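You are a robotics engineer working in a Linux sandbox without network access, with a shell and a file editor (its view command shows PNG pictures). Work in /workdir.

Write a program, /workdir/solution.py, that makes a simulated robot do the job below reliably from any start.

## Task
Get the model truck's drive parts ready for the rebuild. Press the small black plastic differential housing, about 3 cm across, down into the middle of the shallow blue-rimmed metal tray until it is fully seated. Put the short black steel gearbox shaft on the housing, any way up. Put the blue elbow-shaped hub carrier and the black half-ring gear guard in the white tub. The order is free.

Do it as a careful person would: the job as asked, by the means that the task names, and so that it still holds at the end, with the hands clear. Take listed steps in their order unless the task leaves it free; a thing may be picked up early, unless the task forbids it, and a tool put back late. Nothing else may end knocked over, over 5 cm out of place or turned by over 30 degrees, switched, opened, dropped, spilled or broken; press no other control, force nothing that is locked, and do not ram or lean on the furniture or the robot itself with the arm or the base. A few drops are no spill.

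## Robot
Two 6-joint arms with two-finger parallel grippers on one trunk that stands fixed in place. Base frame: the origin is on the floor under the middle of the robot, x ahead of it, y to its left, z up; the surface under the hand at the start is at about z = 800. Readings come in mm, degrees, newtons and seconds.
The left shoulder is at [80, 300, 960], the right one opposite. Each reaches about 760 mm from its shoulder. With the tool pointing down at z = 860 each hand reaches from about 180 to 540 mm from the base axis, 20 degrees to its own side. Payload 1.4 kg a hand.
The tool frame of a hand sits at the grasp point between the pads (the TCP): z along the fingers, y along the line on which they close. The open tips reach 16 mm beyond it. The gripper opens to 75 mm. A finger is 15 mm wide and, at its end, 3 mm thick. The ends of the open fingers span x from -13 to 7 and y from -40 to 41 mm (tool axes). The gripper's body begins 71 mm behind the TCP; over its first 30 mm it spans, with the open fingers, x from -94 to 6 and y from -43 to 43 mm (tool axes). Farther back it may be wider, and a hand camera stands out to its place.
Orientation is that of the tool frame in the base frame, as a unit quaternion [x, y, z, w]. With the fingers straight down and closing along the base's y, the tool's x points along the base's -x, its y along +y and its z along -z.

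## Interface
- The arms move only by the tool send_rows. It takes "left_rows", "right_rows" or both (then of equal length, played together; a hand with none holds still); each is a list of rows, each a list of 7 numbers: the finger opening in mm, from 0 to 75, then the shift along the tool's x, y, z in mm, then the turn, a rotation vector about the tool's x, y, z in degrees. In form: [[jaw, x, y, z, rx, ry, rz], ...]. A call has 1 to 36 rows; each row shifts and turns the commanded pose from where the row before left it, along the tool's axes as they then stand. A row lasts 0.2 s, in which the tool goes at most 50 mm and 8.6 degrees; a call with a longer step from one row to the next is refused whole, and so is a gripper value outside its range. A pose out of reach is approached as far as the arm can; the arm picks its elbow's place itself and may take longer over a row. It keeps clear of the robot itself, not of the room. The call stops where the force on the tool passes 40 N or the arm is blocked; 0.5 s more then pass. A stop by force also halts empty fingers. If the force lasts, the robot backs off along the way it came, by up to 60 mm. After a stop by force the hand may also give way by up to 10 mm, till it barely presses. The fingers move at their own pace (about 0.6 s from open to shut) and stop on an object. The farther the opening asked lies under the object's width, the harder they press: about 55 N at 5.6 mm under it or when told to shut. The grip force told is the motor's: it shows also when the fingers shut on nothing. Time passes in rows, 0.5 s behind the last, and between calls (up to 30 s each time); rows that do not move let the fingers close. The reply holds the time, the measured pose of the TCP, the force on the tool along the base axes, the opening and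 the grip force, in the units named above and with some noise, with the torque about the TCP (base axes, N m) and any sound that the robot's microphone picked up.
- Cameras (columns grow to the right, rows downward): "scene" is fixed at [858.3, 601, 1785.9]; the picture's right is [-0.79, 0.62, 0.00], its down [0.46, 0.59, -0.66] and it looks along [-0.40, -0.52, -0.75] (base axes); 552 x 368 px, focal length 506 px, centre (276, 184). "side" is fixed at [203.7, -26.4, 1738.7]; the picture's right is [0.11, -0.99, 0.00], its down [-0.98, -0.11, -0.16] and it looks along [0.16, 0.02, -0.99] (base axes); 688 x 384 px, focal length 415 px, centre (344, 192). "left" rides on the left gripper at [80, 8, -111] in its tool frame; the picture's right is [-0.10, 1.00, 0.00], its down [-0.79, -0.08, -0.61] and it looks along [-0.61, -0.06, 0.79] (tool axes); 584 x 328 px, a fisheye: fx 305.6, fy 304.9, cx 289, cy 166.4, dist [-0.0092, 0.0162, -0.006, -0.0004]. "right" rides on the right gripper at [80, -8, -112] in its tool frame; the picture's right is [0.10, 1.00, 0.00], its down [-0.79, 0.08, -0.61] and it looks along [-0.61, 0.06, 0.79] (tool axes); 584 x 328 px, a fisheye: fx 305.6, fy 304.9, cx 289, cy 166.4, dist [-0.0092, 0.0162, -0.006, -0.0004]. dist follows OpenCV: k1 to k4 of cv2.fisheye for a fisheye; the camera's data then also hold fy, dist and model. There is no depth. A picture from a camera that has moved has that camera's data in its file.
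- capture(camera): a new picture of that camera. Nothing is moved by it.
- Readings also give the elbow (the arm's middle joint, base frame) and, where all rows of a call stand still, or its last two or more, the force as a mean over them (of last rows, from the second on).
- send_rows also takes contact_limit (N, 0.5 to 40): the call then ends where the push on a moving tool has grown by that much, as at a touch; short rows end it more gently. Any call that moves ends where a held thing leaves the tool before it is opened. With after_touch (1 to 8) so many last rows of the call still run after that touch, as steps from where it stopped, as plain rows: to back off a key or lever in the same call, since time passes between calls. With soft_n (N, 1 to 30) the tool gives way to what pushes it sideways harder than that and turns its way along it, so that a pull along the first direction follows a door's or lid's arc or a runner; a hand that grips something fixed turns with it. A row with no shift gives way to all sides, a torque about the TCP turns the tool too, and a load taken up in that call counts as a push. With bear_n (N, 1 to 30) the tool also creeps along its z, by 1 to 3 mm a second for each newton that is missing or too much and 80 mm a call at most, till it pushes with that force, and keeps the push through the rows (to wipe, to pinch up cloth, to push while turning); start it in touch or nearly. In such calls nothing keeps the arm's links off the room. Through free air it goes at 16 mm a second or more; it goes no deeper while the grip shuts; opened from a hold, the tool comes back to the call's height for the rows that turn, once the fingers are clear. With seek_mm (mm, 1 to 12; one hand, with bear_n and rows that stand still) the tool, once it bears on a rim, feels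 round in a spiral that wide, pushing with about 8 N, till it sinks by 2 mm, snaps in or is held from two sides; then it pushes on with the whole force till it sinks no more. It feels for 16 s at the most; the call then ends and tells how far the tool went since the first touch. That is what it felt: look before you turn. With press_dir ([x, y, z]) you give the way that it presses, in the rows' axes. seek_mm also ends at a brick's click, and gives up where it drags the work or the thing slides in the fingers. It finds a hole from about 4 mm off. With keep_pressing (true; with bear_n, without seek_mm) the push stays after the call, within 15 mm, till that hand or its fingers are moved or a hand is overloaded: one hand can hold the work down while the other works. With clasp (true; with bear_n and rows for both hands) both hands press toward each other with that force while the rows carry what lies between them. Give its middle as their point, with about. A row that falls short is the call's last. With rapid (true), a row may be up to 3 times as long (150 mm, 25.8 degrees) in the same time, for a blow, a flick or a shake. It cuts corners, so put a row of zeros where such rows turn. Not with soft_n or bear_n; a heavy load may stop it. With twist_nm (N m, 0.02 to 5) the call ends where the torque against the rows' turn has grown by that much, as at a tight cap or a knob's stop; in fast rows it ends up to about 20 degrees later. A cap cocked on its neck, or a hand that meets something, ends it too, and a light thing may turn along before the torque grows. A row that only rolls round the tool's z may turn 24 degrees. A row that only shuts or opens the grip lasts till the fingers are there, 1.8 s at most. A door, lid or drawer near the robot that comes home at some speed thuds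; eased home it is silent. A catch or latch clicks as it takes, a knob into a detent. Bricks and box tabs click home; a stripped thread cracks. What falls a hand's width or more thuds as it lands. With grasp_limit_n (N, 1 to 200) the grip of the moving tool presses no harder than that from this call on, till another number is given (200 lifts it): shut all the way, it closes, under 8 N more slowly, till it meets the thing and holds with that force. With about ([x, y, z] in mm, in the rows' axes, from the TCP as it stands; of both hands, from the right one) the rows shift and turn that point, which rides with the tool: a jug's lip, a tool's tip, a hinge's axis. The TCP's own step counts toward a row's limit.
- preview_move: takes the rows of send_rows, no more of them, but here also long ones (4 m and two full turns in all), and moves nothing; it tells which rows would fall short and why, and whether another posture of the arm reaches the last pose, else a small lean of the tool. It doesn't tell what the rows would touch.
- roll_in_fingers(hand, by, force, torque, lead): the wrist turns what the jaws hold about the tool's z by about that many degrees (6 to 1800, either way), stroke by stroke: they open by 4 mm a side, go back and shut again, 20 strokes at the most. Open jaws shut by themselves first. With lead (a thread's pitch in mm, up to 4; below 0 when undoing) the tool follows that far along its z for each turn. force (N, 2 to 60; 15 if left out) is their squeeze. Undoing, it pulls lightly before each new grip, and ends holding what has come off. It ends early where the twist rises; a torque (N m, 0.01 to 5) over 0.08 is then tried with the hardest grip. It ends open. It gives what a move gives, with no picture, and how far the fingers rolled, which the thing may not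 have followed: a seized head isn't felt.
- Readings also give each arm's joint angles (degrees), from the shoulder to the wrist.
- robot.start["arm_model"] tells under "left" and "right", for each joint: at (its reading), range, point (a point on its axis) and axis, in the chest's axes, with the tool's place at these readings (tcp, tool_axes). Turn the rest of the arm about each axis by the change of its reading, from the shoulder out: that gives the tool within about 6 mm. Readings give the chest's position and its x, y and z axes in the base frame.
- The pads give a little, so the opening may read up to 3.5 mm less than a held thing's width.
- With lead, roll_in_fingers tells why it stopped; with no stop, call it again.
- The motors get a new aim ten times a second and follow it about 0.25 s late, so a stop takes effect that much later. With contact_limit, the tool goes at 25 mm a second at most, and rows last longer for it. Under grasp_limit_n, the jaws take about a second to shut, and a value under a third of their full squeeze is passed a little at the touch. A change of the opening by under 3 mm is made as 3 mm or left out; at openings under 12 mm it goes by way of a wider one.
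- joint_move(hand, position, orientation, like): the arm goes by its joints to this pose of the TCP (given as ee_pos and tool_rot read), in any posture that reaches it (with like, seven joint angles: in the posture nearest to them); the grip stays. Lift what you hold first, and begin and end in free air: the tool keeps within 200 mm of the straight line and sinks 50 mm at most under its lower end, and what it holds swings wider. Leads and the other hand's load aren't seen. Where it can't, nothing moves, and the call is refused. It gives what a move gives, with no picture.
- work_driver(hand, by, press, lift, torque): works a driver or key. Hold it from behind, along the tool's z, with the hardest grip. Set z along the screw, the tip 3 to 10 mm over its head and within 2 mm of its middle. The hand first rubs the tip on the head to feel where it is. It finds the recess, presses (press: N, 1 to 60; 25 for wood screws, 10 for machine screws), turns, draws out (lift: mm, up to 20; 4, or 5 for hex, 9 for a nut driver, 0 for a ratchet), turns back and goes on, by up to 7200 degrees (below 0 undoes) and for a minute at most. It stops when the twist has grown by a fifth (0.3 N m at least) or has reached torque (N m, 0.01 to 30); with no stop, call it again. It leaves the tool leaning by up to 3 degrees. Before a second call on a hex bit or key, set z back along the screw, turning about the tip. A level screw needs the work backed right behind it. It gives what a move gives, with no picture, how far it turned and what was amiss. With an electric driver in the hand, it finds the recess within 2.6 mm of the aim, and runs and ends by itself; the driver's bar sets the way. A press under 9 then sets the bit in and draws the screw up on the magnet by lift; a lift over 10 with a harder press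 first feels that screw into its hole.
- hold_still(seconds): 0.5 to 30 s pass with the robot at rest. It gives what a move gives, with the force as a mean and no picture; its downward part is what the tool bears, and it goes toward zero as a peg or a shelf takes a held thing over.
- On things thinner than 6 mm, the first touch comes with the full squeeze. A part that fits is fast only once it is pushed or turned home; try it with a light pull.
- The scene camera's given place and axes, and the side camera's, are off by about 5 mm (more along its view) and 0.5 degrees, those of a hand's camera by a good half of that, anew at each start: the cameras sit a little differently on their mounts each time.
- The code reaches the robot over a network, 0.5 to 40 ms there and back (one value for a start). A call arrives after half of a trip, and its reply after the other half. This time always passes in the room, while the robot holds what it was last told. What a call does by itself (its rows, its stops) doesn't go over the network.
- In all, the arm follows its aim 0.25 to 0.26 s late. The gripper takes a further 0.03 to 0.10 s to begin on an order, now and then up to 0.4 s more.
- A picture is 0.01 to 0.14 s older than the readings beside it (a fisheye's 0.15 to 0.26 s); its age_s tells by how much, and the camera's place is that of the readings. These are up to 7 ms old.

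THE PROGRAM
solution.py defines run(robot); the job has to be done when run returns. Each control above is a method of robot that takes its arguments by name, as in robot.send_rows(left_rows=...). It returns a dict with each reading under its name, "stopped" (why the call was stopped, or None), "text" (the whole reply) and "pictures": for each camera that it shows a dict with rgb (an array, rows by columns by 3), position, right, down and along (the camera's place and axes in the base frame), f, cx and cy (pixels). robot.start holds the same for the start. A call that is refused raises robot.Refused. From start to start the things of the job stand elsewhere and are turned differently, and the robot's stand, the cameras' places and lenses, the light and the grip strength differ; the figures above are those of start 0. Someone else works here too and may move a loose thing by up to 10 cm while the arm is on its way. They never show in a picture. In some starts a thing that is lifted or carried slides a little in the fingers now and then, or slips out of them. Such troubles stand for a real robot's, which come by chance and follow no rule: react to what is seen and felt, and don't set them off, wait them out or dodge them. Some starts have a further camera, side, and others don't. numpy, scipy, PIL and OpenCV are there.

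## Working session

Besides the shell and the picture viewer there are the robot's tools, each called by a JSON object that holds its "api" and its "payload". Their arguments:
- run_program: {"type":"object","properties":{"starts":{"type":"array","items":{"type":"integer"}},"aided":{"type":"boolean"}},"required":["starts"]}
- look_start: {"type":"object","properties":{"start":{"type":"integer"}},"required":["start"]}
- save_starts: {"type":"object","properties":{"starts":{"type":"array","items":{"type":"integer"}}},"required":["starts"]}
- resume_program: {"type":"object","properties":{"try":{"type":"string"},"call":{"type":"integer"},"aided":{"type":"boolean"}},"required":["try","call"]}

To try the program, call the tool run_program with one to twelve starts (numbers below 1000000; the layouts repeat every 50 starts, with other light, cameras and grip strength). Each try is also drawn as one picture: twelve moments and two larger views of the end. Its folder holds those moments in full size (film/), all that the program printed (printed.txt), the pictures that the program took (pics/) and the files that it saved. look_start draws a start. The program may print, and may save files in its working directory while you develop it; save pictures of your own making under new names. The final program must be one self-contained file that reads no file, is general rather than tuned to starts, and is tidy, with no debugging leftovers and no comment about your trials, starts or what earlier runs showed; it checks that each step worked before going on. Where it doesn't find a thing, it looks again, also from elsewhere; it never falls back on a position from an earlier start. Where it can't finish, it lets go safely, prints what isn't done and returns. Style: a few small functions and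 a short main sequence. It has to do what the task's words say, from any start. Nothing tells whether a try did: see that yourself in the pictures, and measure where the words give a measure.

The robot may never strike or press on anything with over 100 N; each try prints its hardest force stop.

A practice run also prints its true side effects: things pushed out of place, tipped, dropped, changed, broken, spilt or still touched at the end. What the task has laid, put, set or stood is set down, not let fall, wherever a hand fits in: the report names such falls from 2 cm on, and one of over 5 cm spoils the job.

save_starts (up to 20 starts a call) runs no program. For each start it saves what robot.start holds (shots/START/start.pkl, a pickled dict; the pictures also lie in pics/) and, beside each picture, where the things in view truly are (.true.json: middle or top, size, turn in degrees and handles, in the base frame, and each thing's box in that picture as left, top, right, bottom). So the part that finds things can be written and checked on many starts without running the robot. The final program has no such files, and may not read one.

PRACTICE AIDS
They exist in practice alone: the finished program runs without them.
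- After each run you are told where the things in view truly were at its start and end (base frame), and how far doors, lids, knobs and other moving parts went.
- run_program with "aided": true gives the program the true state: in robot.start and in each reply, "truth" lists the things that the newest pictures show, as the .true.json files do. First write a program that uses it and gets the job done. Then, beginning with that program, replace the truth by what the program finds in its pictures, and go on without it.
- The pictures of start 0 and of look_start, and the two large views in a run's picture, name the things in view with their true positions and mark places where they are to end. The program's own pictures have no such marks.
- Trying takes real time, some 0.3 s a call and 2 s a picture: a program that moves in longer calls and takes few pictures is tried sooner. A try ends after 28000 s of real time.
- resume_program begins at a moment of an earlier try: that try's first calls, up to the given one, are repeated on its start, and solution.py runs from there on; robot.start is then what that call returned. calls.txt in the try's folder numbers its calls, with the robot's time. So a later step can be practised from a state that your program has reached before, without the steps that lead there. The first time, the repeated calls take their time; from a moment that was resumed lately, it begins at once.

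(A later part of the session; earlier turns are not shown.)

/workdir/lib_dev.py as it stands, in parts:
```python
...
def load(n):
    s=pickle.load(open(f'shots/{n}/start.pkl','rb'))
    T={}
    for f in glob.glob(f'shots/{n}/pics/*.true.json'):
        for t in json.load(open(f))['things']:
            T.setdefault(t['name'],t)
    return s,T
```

```bash
cd /workdir; ls; ls dev runs; cat dev/motion.py
```

```text
dev
lib_dev.py
pics
runs
shots
solution.py
start0
v
dev:
__pycache__
calfit.py
cam.py
carve.py
ex.py
joints.py
kin.py
mont.py
motion.py
ring.py
sfm1.py
sfm2.py
sfm3.py
sfm4.py

runs:
003_start0
004_start3
005_start9
006_start9
007_start9
008_start9
009_start9
import numpy as np
from scipy.spatial.transform import Rotation

SIDE = {'left': 1, 'right': -1}
UPPER, FORE, WRIST, HAND, CRANK = 264.0, 252.3, 73.8, 166.5, 44.0
FRICTION = np.array([0.2, 0.6, 0.45, 0.4, 0.25, 0.3])
DOWN = np.diag([-1.0, 1.0, -1.0])


def turn(axes, degrees):
    return Rotation.from_euler(axes, degrees, degrees=True).as_matrix()


def tool(yaw, tilt):
    return turn('ZY', [yaw, -tilt]) @ DOWN


def wrap(a):
    return (a + 180) % 360 - 180


def forward(hand, q):
    az, lift, bend, pitch, out, roll = np.moveaxis(np.asarray(q, float), -1, 0)
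    e = np.radians([lift, lift - bend, lift - bend - pitch])
    links = np.array([UPPER, FORE, WRIST])
    r, z = 20 + links @ np.cos(e), links @ np.sin(e)
    R = turn('ZYZX', ...) if False else (turn('ZYZ', np.stack([az, bend + pitch - lift, out], -1))
         @ turn('YZ', np.stack([90 + 0 * roll, roll], -1)))
    wrist = np.stack([60 + r * np.cos(np.radians(az)), 300 * SIDE[hand] + r * np.sin(np.radians(az)), 960 + z], -1)
    return wrist + R @ [CRANK, 0, HAND], R


def inverse(hand, p, R):
    w = p - R @ [CRANK, 0, HAND] - [60, 300 * SIDE[hand], 960]
    az = np.degrees(np.arctan2(w[1], w[0]))
    L = turn('z', -az) @ R
    dip = np.arctan2(L[2, 2], L[0, 2])
    r, z = np.hypot(w[0], w[1]) - 20 - WRIST * np.cos(dip), w[2] - WRIST * np.sin(dip)
    bend = np.arccos(np.clip((r * r + z * z - UPPER ** 2 - FORE ** 2) / (2 * UPPER * FORE), -1, 1))
    lift = np.arctan2(z, r) + np.arctan2(FORE * np.sin(bend), UPPER + FORE * np.cos(bend))
    x0 = np.array([np.sin(dip), 0, -np.cos(dip)])
    roll = np.arctan2(L[:, 0] @ np.cross(L[:, 2], x0), L[:, 0] @ x0)
    return np.r_[az, np.degrees([lift, bend, lift - bend - dip, np.arcsin(L[1, 2]), roll])]


LOW = np.array([-100, -20, 14, -68, -80, -112])
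HIGH = np.array([100, 150, 155, 98, 80, 112])


class Arm:
    def __init__(self, robot, hand):
        self.robot, self.hand = robot, hand
        self.offset, self.shift = np.zeros(6), np.zeros(3)
        self.jaw = 75.0
        self.read(robot.start)
        self.resync()

    def read(self, reply):
        self.reply = reply
        self.raw = (np.array(reply[self.hand + '_ee_pos']), Rotation.from_quat(reply[self.hand + '_tool_rot']).as_matrix())
        self.q = inverse(self.hand, *self.raw)
        self.opening = reply[self.hand + '_opening']
        self.force = np.array(reply.get(self.hand + '_mean force', reply[self.hand + '_force']))

    def resync(self):
        self.aim = self.q.copy()
        self.lag = np.array([-FRICTION, FRICTION])

    def pose(self, q=None):
        p, R = forward(self.hand, (self.q if q is None else q) + self.offset)
        return p + self.shift, R

    def joints(self, p, R):
        return inverse(self.hand, np.asarray(p) - self.shift, R) - self.offset

    def reaches(self, p, R):
        q = self.joints(p, R)
        return bool(np.all((q > LOW) & (q < HIGH)))

    def send(self, aims, still=0, **options):
        p, R = forward(self.hand, np.vstack([self.aim, aims]))
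        back = R[:-1].transpose(0, 2, 1)
        rows = np.c_[np.full(len(back), self.jaw), (back @ np.diff(p, axis=0)[..., None])[..., 0],
                     Rotation.from_matrix(back @ R[1:]).as_rotvec(degrees=True)].tolist()
        rows += [[self.jaw, 0, 0, 0, 0, 0, 0]] * still
        self.aim = np.array(aims[-1])
        for i in range(0, len(rows), 36):
            reply = self.robot.send_rows(**{self.hand + '_rows': rows[i:i + 36]}, **options)
            self.read(reply)
            if reply['stopped'] or 'out of reach' in reply['text']:
                self.resync()
                return False
        return True

    def line(self, p, R, step):
        p0, R0 = self.pose()
        q0, q1 = self.q, self.joints(p, R)
        n = int(np.ceil(max(np.linalg.norm(p - p0) / step, np.abs(q1 - q0).max() / 6, Rotation.from_matrix(R0.T @ R).magnitude() / 0.11, 1)))
        path = q0 + np.linspace(0, 1, n + 1)[1:, None] * (q1 - q0)
        straight = [self.joints(p0 + (p - p0) * (i + 1) / n, self.pose(q)[1]) for i, q in enumerate(path)]
        return np.array(straight) if np.all((straight > LOW) & (straight < HIGH + 4)) else path

    def move(self, p, R=None, step=30, still=0, learn=True, **options):
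        R = self.pose()[1] if R is None else R
        path = self.line(np.asarray(p, float), R, step)
        lag, aims, last, way = self.aim - self.q, [], self.q, np.zeros(6, int)
        for q in path:
            going = np.abs(q - last) > 0.06
            way = np.where(going, np.sign(q - last), way).astype(int)
            lag = np.where(going, self.lag[(way > 0) * 1, range(6)], lag)
            last = np.where(going, q, last)
            aims.append(last + lag)
        done = self.send(aims, still, **options)
        if done and learn:
            for j in np.flatnonzero(way):
                self.lag[int(way[j] > 0), j] = np.clip(self.aim[j] - self.q[j], -2.5, 2.5)
        return done

    def settle(self, p, R, tolerance=0.7, tries=5, **options):
        errs = []
        for _ in range(tries):
            self.move(p, R, **options)
            errs.append((self.pose()[0] - p).round(1).tolist())
            if np.linalg.norm(self.pose()[0] - p) < tolerance:
                break
        print('settle', errs, self.lag.round(2).tolist())

    def grip(self, jaw, **options):
        self.jaw = jaw
        self.send([self.aim], still=2, **options)
```

```bash
cd /workdir; cat dev/ex.py dev/kin.py dev/cam.py dev/carve.py lib_dev.py; cat solution.py
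```

```text
from kin import Logged
from motion import *
np.set_printoptions(suppress=True, linewidth=200)
KNOWN = None
def extra(r):
    return [l for l in r['text'].split('\n') if not l.startswith(('t:','left','right','chest'))]
class Truth:
    def __init__(s, robot): s.robot=robot; s.T={}; s.upd(robot.start)
    def upd(s, r):
        for t in r.get('truth', []):
            s.T[t['name'] + (' top' if 'top' in t else '')] = t
    def look(s, cam):
        r = s.robot.capture(camera=cam); s.upd(r); return r
    def show(s, tag, *names):
        print(tag, *[(n[-7:], s.T[n]['centre'], s.T[n]['yaw'], s.T[n]['tilt'], s.T[n]['foot_top_z']) for n in names])
def cal9(A):
    # own joint conventions: az, lift, bend, pitch, out, roll
    A.offset = np.array([.1, -.19, .22, 5.83, -.38, -4.2]); A.shift = np.array([20.7, 3.2, -1.2])
def say(tag, A):
    print(tag, A.pose()[0].round(1), 'F', A.force, 'lag', (A.aim-A.q).round(1), 'open', A.opening, A.reply[A.hand+'_gripper_force'], extra(A.reply))
import numpy as np, pickle
from scipy.spatial.transform import Rotation as Rot
def rot(ax, deg): return Rot.from_euler(ax, deg, degrees=True).as_matrix()
def pose(r, h): return np.array(r[h+'_ee_pos'], float), Rot.from_quat(r[h+'_tool_rot']).as_matrix()
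def tool_R(yaw, tilt=0.0, lean=0.0):
    return rot('z', yaw) @ rot('y', -tilt) @ np.diag([-1., 1, -1]) @ rot('x', lean)
def fk(m, q, chest=np.array([0,0,960.])):
    R = np.eye(3); t = np.zeros(3)
    for a, p, q0, qq in zip(m['axis'], m['point'], m['at'], q):
        a = np.array(a); p = np.array(p)
        if not a.any(): continue
        Rj = Rot.from_rotvec(a/np.linalg.norm(a)*np.radians(qq-q0)).as_matrix()
        t = t + R @ (p - Rj @ p); R = R @ Rj
    A = Rot.from_matrix(np.array(m['tool_axes']).T).as_matrix()
    return R @ np.array(m['tcp']) + t + chest, R @ A
SIDE = {'left': 1, 'right': -1}
def ik(h, p, R):
    """joint readings (7) or None; also wrist distance"""
    s = SIDE[h]
    W = p - 166.5*R[:,2] - 44.0*R[:,0] - np.array([60, 300*s, 960.])
    az = np.arctan2(W[1], W[0])
    Rz = rot('z', np.degrees(az))
    L = Rz.T @ R
    z = L[:,2]
    out = np.arcsin(z[1]); pitch = np.arctan2(z[2], z[0])
    P = np.array([np.hypot(W[0], W[1]) - 20, W[2]]) - 73.8*np.array([np.cos(pitch), np.sin(pitch)])
    d = np.hypot(*P); a, b = 264.0, 252.3
    dd = min(d, a+b-1e-6)
    d1 = np.arctan2(P[1], P[0]) + np.arccos((a*a+dd*dd-b*b)/(2*a*dd))
    bend = np.pi - np.arccos((a*a+b*b-dd*dd)/(2*a*b))
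    x0 = np.array([np.sin(pitch), 0, -np.cos(pitch)]); y0 = np.cross(z, x0)
    roll = np.arctan2(L[:,0] @ y0, L[:,0] @ x0)
    D = np.degrees
    return np.array([-s*D(az), 90-D(d1), 0, D(bend)+13.76, D(d1-bend-pitch)-13.76, 90+s*D(out), -s*D(roll)]), d
class Logged:
    def __init__(s, robot):
        s.r = robot; s.start = robot.start; s.Refused = robot.Refused; s.log = [('start', {}, robot.start)]
    def __getattr__(s, n):
        f = getattr(s.r, n)
        def g(**k):
            r = f(**k); s.log.append((n, k, r)); return r
        return g
    def note(s, **k): s.log.append(('note', k, None))
    def save(s): pickle.dump(s.log, open('log.pkl', 'wb'))
class Arm:
    def __init__(s, robot, h):
        s.robot, s.h = robot, h
        s.r = robot.start
        s.p, s.R = pose(robot.start, h)
        s.jaw = 75
    @property
    def mp(s): return pose(s.r, s.h)[0]
    @property
    def mR(s): return pose(s.r, s.h)[1]
    def yaw(s, p, R):
        az = np.degrees(np.arctan2(p[1]-300*SIDE[s.h], p[0]-60))
        y = np.degrees(np.arctan2(-R[0,1], R[1,1]))
        return az + (y-az+180) % 360 - 180
    def sync(s): s.p, s.R = pose(s.r, s.h)
    def go(s, p, R=None, jaw=None, step=30, still=0, say=True, **kw):
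        if jaw is not None: s.jaw = jaw
        if R is None: R = s.R
        p = np.array(p, float)
        y0, y1 = s.yaw(s.p, s.R), s.yaw(p, R)
        A0, A1 = rot('z', -y0) @ s.R, rot('z', -y1) @ R
        rv = Rot.from_matrix(A0.T @ A1).as_rotvec()
        n = int(max(1, np.ceil(np.linalg.norm(p - s.p) / step), np.ceil(np.hypot(np.degrees(np.linalg.norm(rv)), y1-y0) / 7.5)))
        rows = []
        Rc = s.R
        for i in range(1, n+1):
            Rn = rot('z', y0+(y1-y0)*i/n) @ A0 @ Rot.from_rotvec(rv*i/n).as_matrix()
            rows.append([s.jaw, *(Rc.T @ (p - s.p) / n), *Rot.from_matrix(Rc.T @ Rn).as_rotvec(degrees=True)])
            Rc = Rn
        rows += [[s.jaw,0,0,0,0,0,0]]*still
        rows = [[float(x) for x in r] for r in rows]
        r = s.r = s.robot.send_rows(**{s.h + '_rows': rows}, **kw)
        s.p, s.R = p, R
        mp, mR = pose(r, s.h)
        if r['stopped']: s.sync()
        if say: print(s.h, 'cmd', p.round(1), 'err', (mp - p).round(1), 'dq', (np.array(r[s.h+'_joint angles'])-ik(s.h,p,R)[0]).round(1), r['stopped'], r[s.h+'_force'], r[s.h+'_opening'], [ (k,v) for k,v in r.items() if 'sound' in k or 'hear' in k])
        return r
    def reach(s, p, R=None, n=2, **k):
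        p = np.array(p, float)
        s.go(p, R, **k)
        for i in range(n-1):
            s.go(s.p + p - s.mp, **k)
import numpy as np, cv2
def axes(c): return np.array([c['right'], c['down'], c['along']])
def project(c, P):
    v = (np.asarray(P, float) - c['position']) @ axes(c).T
    if c.get('model') == 'fisheye':
        r = np.hypot(v[...,0], v[...,1]); t = np.arctan2(r, v[...,2]); k = c['dist']
        s = t*(1+k[0]*t**2+k[1]*t**4+k[2]*t**6+k[3]*t**8)/np.maximum(r,1e-9)
    else: s = 1/v[...,2]
    return np.stack([c['cx']+c['f']*s*v[...,0], c['cy']+c.get('fy',c['f'])*s*v[...,1]], -1)
def rays(c, uv):
    uv = np.asarray(uv, float)
    x = (uv[...,0]-c['cx'])/c['f']; y = (uv[...,1]-c['cy'])/c.get('fy',c['f'])
    if c.get('model') == 'fisheye':
        d = np.hypot(x,y); t = d.copy(); k = c['dist']
        for _ in range(5): t = d/(1+k[0]*t**2+k[1]*t**4+k[2]*t**6+k[3]*t**8)
        s = np.sin(t)/np.maximum(d,1e-9); v = np.stack([x*s,y*s,np.cos(t)],-1)
    else:
        v = np.stack([x,y,np.ones_like(x)],-1); v /= np.linalg.norm(v,axis=-1,keepdims=True)
    return v @ axes(c)
def on_plane(c, uv, z):
    d = rays(c, uv); return c['position'] + d*((z-c['position'][2])/d[...,2])[...,None]
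import sys; sys.path.insert(0,'dev')
import pickle; from cam import *; from kin import *
from PIL import Image
from scipy.optimize import least_squares
np.set_printoptions(suppress=True,linewidth=200)
def calibrated(c,r,h,m,d,t,cr,cs):
    p,R=pose(r,h); q=ik(h,p,R)[0]
    p0,R0=fk(m,q); p1,R1=fk(m,q+np.insert(d,2,0)); D=R1@R0.T
    M=R@Rot.from_rotvec(np.radians(cr)).as_matrix()@R.T
    cc=dict(c); cc['position']=p1+D@(c['position']+R@cs-p0)+t
    for a in ('right','down','along'): cc[a]=D@M@c[a]
    return cc
CAL9=([-.1,.19,.22,5.83,-.38,4.2],[20.7,3.2,-1.2],[-.2,-.1,0],[-1.6,.5,2.3])
def views(path,name,h,cal):
    L=pickle.load(open(path,'rb')); m=L[0][2]['arm_model'][h]; out=[]
    for i,(n,k,r) in enumerate(L):
        if n=='send_rows': last=r
        if n=='note' and k['name']==name and h in L[i+1][2]['pictures']:
            q=L[i+1][2]; t=[t for t in q['truth'] if t['name']==name and 'centre' in t][0]
            c=calibrated(q['pictures'][h],last,h,m,*cal)
            B=rot('z',t['yaw']); c['position']=B.T@(c['position']-[*t['centre'][:2],800])
            for a in ('right','down','along'): c[a]=B.T@c[a]
            out.append(c)
    return out
if __name__=='__main__':
    V=views('runs/005_start9/log.pkl','differential housing','left',CAL9)
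    pickle.dump(V,open('v/housing_views.pkl','wb'))
    B=rot('z',-45)
    a,b=np.meshgrid(np.arange(-22,22,.125),np.arange(14,-14,-.125))
    rows=[]
    for z in (0,3,8,10,12):
        P=np.stack([a,b,0*a+z],-1)@B.T
        ims=[]
        for c in V:
            uv=project(c,P).astype('f4'); ims.append(cv2.remap(c['rgb'],uv[...,0],uv[...,1],cv2.INTER_CUBIC).astype('f4'))
        ims=np.array(ims)
        rows.append(np.hstack([255*(x/255)**.45 for x in (np.median(ims,0),ims.max(0),ims[0],ims[7])]))
    Image.fromarray(np.vstack(rows).astype('u1')).save('v/a.png')
import pickle, json, glob, numpy as np
def load(n):
    s=pickle.load(open(f'shots/{n}/start.pkl','rb'))
    T={}
    for f in glob.glob(f'shots/{n}/pics/*.true.json'):
        for t in json.load(open(f))['things']:
            T.setdefault(t['name'],t)
    return s,T
import sys; sys.path.insert(0,'/workdir/dev')
from ex import *
def run(robot):
    robot = Logged(robot); W = Truth(robot)
    try: main(robot, W)
    finally: robot.save()
def main(robot, W):
    A = Arm(robot,'left'); cal9(A)
    A.move([560,120,900], tool(-20,30))
    for i in range(5):
        print('hold', (A.aim-A.q).round(2), A.force); A.read(robot.hold_still(seconds=1))
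    for j in (0,1,2,3,4):
        for d in (.4,.4,.4,.4,2,-.4,-.4,-.4,-.4,-2):
            q0=A.q.copy(); A.send([A.aim+np.eye(6)[j]*d]); o=[A.q[j]-q0[j]]
            for s in (.5,.5,2):
                A.read(robot.hold_still(seconds=s)); o.append(A.q[j]-q0[j])
            print(j,d,np.round(o,2),'lag',(A.aim-A.q).round(2))
```

View /workdir/start0/pics/000_scene.png

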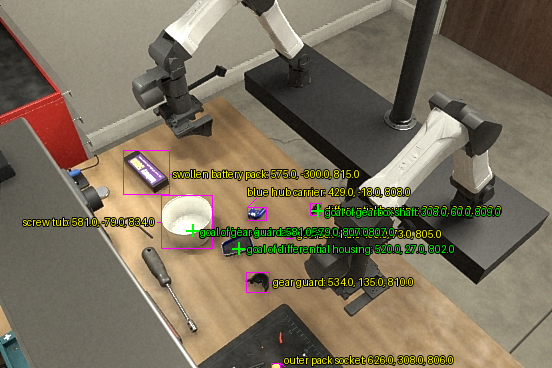

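View /workdir/start0/pics/000_side.png

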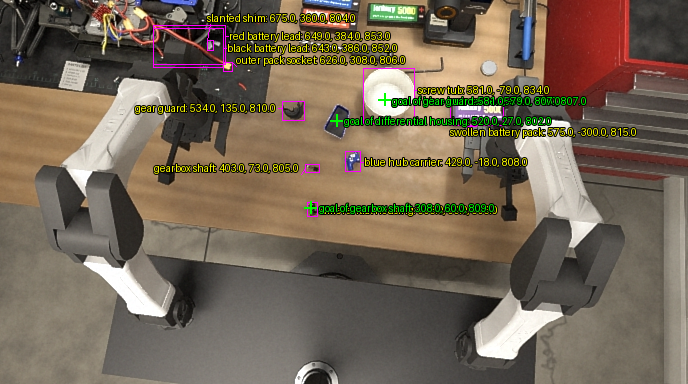

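```bash
cd /workdir; python -c "
from lib_dev import *
s,T=load(9)
for k,t in T.items(): print(t)
import json
print(json.load(open('shots/9/pics/000_side.true.json')).keys())
print([t for t in json.load(open('shots/9/pics/000_side.true.json'))['things'] if 'top' in t])
"; ls shots/9/pics; cat dev/mont.py; cat runs/008_start9/printed.txt | head -60
```

```text
{'name': 'differential housing', 'centre': [409.0, 58.0, 806.0], 'size': [27.0, 29.0, 13.0], 'yaw': 49.0, 'tilt': 0, 'foot_top_z': [800.0, 813.0], 'box': [355, 155, 372, 170]}
{'name': 'blue parts tray', 'top': [624.0, 33.0, 802.0], 'size': [44.0, 28.0], 'yaw': 58.0}
{'name': 'gearbox shaft', 'centre': [421.0, -85.0, 805.0], 'size': [20.0, 30.0, 10.0], 'yaw': -177.0, 'tilt': 0, 'foot_top_z': [800.0, 810.0], 'box': [395, 222, 411, 233]}
{'name': 'blue hub carrier', 'centre': [286.0, -82.0, 808.0], 'size': [39.0, 33.0, 17.0], 'yaw': -21.0, 'tilt': 0, 'foot_top_z': [800.0, 817.0], 'box': [325, 247, 347, 267]}
{'name': 'screw tub', 'centre': [521.0, -105.0, 834.0], 'size': [114.0, 114.0, 67.0], 'yaw': -91.0, 'tilt': 0, 'foot_top_z': [800.0, 867.0], 'box': [429, 175, 497, 241]}
{'name': 'gear guard', 'centre': [517.0, 50.0, 810.0], 'size': [51.0, 43.0, 19.0], 'yaw': -84.0, 'tilt': 0, 'foot_top_z': [800.0, 819.0], 'box': [400, 132, 427, 157]}
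{'name': '8 mm socket screw', 'centre': [565.0, 324.0, 804.0], 'size': [11.0, 6.0, 5.0], 'yaw': -90.0, 'tilt': 9, 'foot_top_z': [801.0, 808.0]}
{'name': 'swollen battery pack', 'centre': [575.0, -300.0, 815.0], 'size': [139.0, 47.0, 30.0], 'yaw': -85.0, 'tilt': 0, 'foot_top_z': [800.0, 830.0], 'box': [503, 257, 574, 331]}
{'name': 'front right wheel hub', 'centre': [567.0, 409.0, 854.0], 'moves': 'turns', 'axis': [1.0, 0.0, 0.0], 'pivot': [572.0, 409.0, 854.0], 'now': 0.0, 'shut_open': [0.0, 360.0]}
{'name': 'wire offcut', 'centre': [580.0, 265.0, 804.0], 'size': [21.0, 16.0, 5.0], 'yaw': -90.0, 'tilt': 0, 'foot_top_z': [801.0, 807.0]}
{'name': 'outer pack socket', 'centre': [626.0, 308.0, 806.0], 'size': [15.0, 8.0, 17.0], 'yaw': -16.0, 'tilt': 90, 'foot_top_z': [802.0, 810.0], 'box': [401, 8, 410, 18]}
{'name': 'black battery lead', 'centre': [643.0, 386.0, 852.0], 'corners': [[666.0, 467.0, 871.0], [666.0, 467.0, 871.0], [625.0, 316.0, 806.0], [625.0, 316.0, 806.0]], 'top_z': 874.0}
{'name': 'red battery lead', 'centre': [649.0, 384.0, 853.0], 'corners': [[671.0, 466.0, 872.0], [671.0, 466.0, 872.0], [632.0, 314.0, 806.0], [632.0, 314.0, 806.0]], 'top_z': 875.0}
{'name': 'slanted shim', 'centre': [675.0, 360.0, 804.0], 'size': [16.0, 24.0, 4.0], 'yaw': -108.0, 'tilt': 0, 'foot_top_z': [802.0, 806.0]}
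{'name': 'wide wedge shim', 'centre': [681.0, 343.0, 804.0], 'size': [16.0, 11.0, 4.0], 'yaw': -90.0, 'tilt': 0, 'foot_top_z': [802.0, 806.0]}
dict_keys(['time_s', 'things'])
[{'name': 'blue parts tray', 'top': [624.0, 33.0, 802.0], 'size': [44.0, 28.0], 'yaw': 58.0}]
000_left.json
000_left.png
000_left.true.json
000_right.json
000_right.png
000_right.true.json
000_scene.json
000_scene.png
000_scene.true.json
000_side.json
000_side.png
000_side.true.json
import sys,pickle,numpy as np,cv2
from PIL import Image
L=pickle.load(open(sys.argv[1]+'/log.pkl','rb'))
ims=[list(r['pictures'].values())[0]['rgb'] for n,k,r in L if n=='capture']
print(len(ims))
idx=eval(sys.argv[2]); x0,x1,y0,y1=eval(sys.argv[3]) if len(sys.argv)>3 else (0,584,0,328); z=float(sys.argv[4]) if len(sys.argv)>4 else 1; nc=int(sys.argv[5]) if len(sys.argv)>5 else 3
out=[]
for i in idx:
    im=cv2.resize((255*(ims[i][y0:y1,x0:x1]/255)**.65).astype('u1'),None,fx=z,fy=z,interpolation=cv2.INTER_CUBIC); cv2.putText(im,str(i),(2,14),0,.5,(255,0,0)); out.append(im)
while len(out)%nc: out.append(out[0]*0)
Image.fromarray(np.vstack([np.hstack(out[i:i+nc]) for i in range(0,len(out),nc)])).save('v/a.png')
settle [[-0.4, -0.8, -0.0], [-1.8, 1.7, -2.3], [1.0, -0.4, 0.8], [1.4, 0.4, -0.9], [0.4, -0.3, -0.9]] [[-0.16, -0.64, -0.56, -0.28, -0.23, -0.52], [0.15, 0.61, 0.03, 0.67, 0.28, 0.27]]
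hover ('housing', [409.0, 58.0, 806.0], 49.0, 0, [800.0, 813.0])
settle [[0.2, -1.2, 0.7], [1.4, -0.7, 1.0], [-1.7, 0.2, -0.3], [-1.3, 0.3, -0.2], [0.1, 0.7, -1.1]] [[-0.01, -0.64, -0.33, -0.14, -0.13, 0.01], [-0.0, 0.66, 0.17, -0.21, 0.2, 0.26]]
hover ('housing', [409.0, 58.0, 806.0], 49.0, 0, [800.0, 813.0])
settle [[0.2, -0.6, -1.2], [0.4, 0.1, -0.6], [1.1, -1.1, 1.3], [-0.9, -0.1, -1.3], [-2.0, 0.5, -0.0]] [[0.01, -0.36, -0.23, -0.14, -0.13, 0.04], [0.07, 0.64, -0.06, -0.06, 0.23, 0.26]]
hover ('housing', [409.0, 58.0, 806.0], 49.0, 0, [800.0, 813.0])
settle [[0.9, -1.1, 2.2], [0.9, -0.5, 0.4], [1.6, 1.6, 0.5], [0.3, 0.6, -0.3], [-1.1, -0.9, 0.5]] [[0.02, -0.6, -0.42, 0.12, -0.19, -0.28], [0.07, 0.56, 0.06, -0.05, 0.02, 0.26]]
down 806 [409.7  57.5 806.5] [405.1  57.1 820.7] F [-0.06 -0.39  2.44] lag [-0.1 -0.6  0.2  0.1  0.3 -0.2] open 36.0 0.1 []
down 803 [408.1  59.  802.6] [403.4  58.7 816.7] F [-0.45 -0.53  2.4 ] lag [-0.1 -0.8 -0.2  0.2  0.3  0. ] open 36.0 0.0 []
down 801 [407.8  58.4 802.5] [403.1  58.1 816.6] F [-3.71  3.5   2.67] lag [ 0.  -1.  -0.5 -0.3  0.3 -0.4] open 36.0 0.1 []
down 799 [407.5  58.3 802.3] [402.9  57.9 816.4] F [-1.38  1.12  4.34] lag [ 0.1 -1.2  0.1 -0.7  0.  -0.3] open 36.0 0.1 []
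down 797 [407.6  58.3 802.1] [402.9  58.  816.2] F [-2.54  1.77  5.8 ] lag [ 0.3 -1.5  0.2 -1.1 -0.2 -0.2] open 36.0 0.3 []
down 794 [408.   58.8 801.7] [403.3  58.4 815.9] F [-3.35  1.46  6.94] lag [ 0.2 -1.9  0.4 -1.6 -0.3  0.2] open 36.0 0.5 []
settle [[-0.2, -0.9, 0.1], [-0.0, -0.4, -0.0]] [[0.02, -0.6, -0.42, 0.12, -0.59, -0.37], [0.18, 0.59, 0.06, 0.56, 0.02, 0.26]]
before ('housing', [409.0, 58.0, 806.0], 49.0, 0, [800.0, 813.0])
grip [402.9  57.1 821.1] F [ 0.97 -0.97 -0.3 ] lag [ 0.3 -0.2  0.   0.4 -0.6  0.1] open 12.2 30.1 []
gripped ('housing', [411.0, 57.0, 808.0], 44.0, 17, [797.0, 820.0])
settle [[-1.9, 2.0, 1.1], [-1.6, 0.3, 1.0], [0.4, -0.3, -1.4], [0.5, -0.0, -1.0], [0.2, -0.2, -1.0]] [[0.09, -0.6, -0.62, -0.25, -0.59, -0.11], [0.14, 0.6, 0.36, 0.02, 0.16, 0.56]]
lifted [403.1  56.8 870.1] F [ 1.74 -2.16 -0.44] lag [ 0.2  0.6  0.4 -0.3  0.1  0.6] open 12.2 29.2 []
lifted ('housing', [411.0, 57.0, 857.0], 45.0, 16, [845.0, 869.0])
held [ 1.80063346 -0.43333365 15.18917021]
settle [[2.1, 0.6, 1.0], [0.1, 1.2, -0.6], [-2.7, 2.0, -7.6], [1.0, -0.7, 2.1], [-0.3, 0.8, -1.6]] [[-0.13, -0.87, -0.95, -0.02, -0.14, -0.36], [0.09, 0.81, -0.56, 0.4, 0.42, 0.0]]
over ('housing', [622.0, 32.0, 836.0], 16.0, 16, [824.0, 847.0])
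settle [[1.0, -1.1, 4.6], [0.1, -0.6, -1.6], [0.4, -0.4, -0.8], [0.4, -0.4, -0.7], [0.4, -0.4, -0.4]] [[-0.13, -0.91, -0.95, -0.1, -0.12, -0.39], [0.11, 1.33, 0.42, 0.4, 0.3, -0.01]]
low ('housing', [623.0, 32.0, 813.0], 16.0, 16, [801.0, 825.0])
down 7 [616.9  35.5 822.3] F [ 2.25 -1.01  2.35] lag [ 0.1 -0.9  0.4  0.   0.1  0.1] open 12.2 29.5 []
down 4 [618.3  35.7 822. ] F [ 3.75 -1.56  3.27] lag [ 0.1 -1.2  0.3  0.3  0.3  0.1] open 12.2 29.6 []
down 1 [619.9  35.1 821.5] F [ 1.77 -0.8   3.67] lag [ 0.1 -1.3  0.4  0.5  0.1  0.2] open 12.2 29.3 []
down ('housing', [626.0, 31.0, 810.0], 16.0, 16, [799.0, 822.0])
bear 5 [625.1  33.5 820.1] F [-4.    1.98  5.58] lag [ 0.1 -1.  -0.1  2.8  0.2  0.1] open 12.2 29.6 []
t: 61.7
left_ee_pos: [625.7, 23.2, 838.5]
left_tool_rot: [0.229, 0.889, -0.07, 0.391]
left_force: [-4.9, 2.3, 4.8]
left_mean force: [-4.0, 1.98, 5.58]
left_ft_torque: [0.09, 0.18, -0.06]
left_opening: 12.2
left_gripper_force: 29.6
left_joint angles: [26.6, 57.3, 0.0, 62.1, 14.0, 91.4, -2.9]
left_elbow: [276.0, 191.0, 1103.0]
right_ee_pos: [326.7, -379.7, 948.1]
right_tool_rot: [-0.002, 1.0, 0.0, -0.003]
right_force: [1.8, -0.1, -0.4]
right_mean force: [1.47, -0.09, -0.12]
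right_ft_torque: [-0.02, -0.03, -0.04]
right_opening: 74.9
right_gripper_force: 0.1
right_joint angles: [-14.3, 11.3, 0.0, 99.4, 69.6, 90.1, -14.6]
right_elbow: [129.1, -318.0, 1219.1]
left joints allow a turn about the tool's z of: [110.0, -120.0]
chest position: [-0.1, -0.3, 960.1]
chest axes: [[1.0, 0.0, 0.0001], [0.0, 1.0, 0.0], [-0.0001, 0.0, 1.0]]
pressed ('housing', [631.0, 28.0, 811.0], 16.0, 16, [799.0, 822.0])
bear 15 [655.3  20.3 815.9] F [-8.35  3.94  9.74] lag [-0.1  2.7  2.  11.9  0.1 -0.1] open 11.9 29.2 []
t: 64.9
left_ee_pos: [654.1, 10.9, 837.0]
left_tool_rot: [0.221, 0.862, -0.081, 0.448]
left_force: [-8.5, 3.8, 10.1]
left_mean force: [-8.35, 3.94, 9.74]
left_ft_torque: [0.05, 0.18, -0.01]
```

```bash
cd /workdir; python - <<'E'
import pickle
L=pickle.load(open('runs/005_start9/log.pkl','rb'))
print([(i,n,k.get('name') if n=='note' else k.get('camera')) for i,(n,k,r) in enumerate(L) if n in('note','capture')][:80])
E
python dev/mont.py runs/005_start9 "range(0,24,2)" "(200,380,90,250)" 2 4
```

```text
[(2, 'capture', 'left'), (4, 'capture', 'left'), (9, 'note', 'differential housing'), (10, 'capture', 'left'), (15, 'note', 'differential housing'), (16, 'capture', 'left'), (21, 'note', 'differential housing'), (22, 'capture', 'left'), (27, 'note', 'differential housing'), (28, 'capture', 'left'), (33, 'note', 'differential housing'), (34, 'capture', 'left'), (39, 'note', 'differential housing'), (40, 'capture', 'left'), (45, 'note', 'differential housing'), (46, 'capture', 'left'), (51, 'note', 'differential housing'), (52, 'capture', 'left'), (57, 'note', 'differential housing'), (58, 'capture', 'left'), (63, 'note', 'differential housing'), (64, 'capture', 'left'), (69, 'note', 'differential housing'), (70, 'capture', 'left'), (75, 'note', 'differential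 housing'), (76, 'capture', 'left'), (81, 'note', 'differential housing'), (82, 'capture', 'left'), (87, 'note', 'differential housing'), (88, 'capture', 'left'), (93, 'note', 'differential housing'), (94, 'capture', 'left'), (98, 'capture', 'right'), (100, 'capture', 'right'), (105, 'note', 'gearbox shaft'), (106, 'capture', 'right'), (111, 'note', 'gearbox shaft'), (112, 'capture', 'right'), (117, 'note', 'gearbox shaft'), (118, 'capture', 'right'), (123, 'note', 'gearbox shaft'), (124, 'capture', 'right'), (129, 'note', 'gearbox shaft'), (130, 'capture', 'right'), (135, 'note', 'gearbox shaft'), (136, 'capture', 'right'), (141, 'note', 'gearbox shaft'), (142, 'capture', 'right'), (147, 'note', 'gearbox shaft'), (148, 'capture', 'right'), (153, 'note', 'gearbox shaft'), (154, 'capture', 'right'), (159, 'note', 'gearbox shaft'), (160, 'capture', 'right'), (165, 'note', 'gearbox shaft'), (166, 'capture', 'right'), (171, 'note', 'gearbox shaft'), (172, 'capture', 'right'), (177, 'note', 'gearbox shaft'), (178, 'capture', 'right'), (183, 'note', 'gearbox shaft'), (184, 'capture', 'right'), (187, 'capture', 'right'), (189, 'capture', 'right'), (194, 'note', 'differential housing'), (195, 'capture', 'right'), (200, 'note', 'differential housing'), (201, 'capture', 'right'), (206, 'note', 'differential housing'), (207, 'capture', 'right'), (212, 'note', 'differential housing'), (213, 'capture', 'right'), (218, 'note', 'differential housing'), (219, 'capture', 'right'), (224, 'note', 'differential housing'), (225, 'capture', 'right'), (230, 'note', 'differential housing'), (231, 'capture', 'right'), (236, 'note', 'differential housing'), (237, 'capture', 'right')]
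43
```

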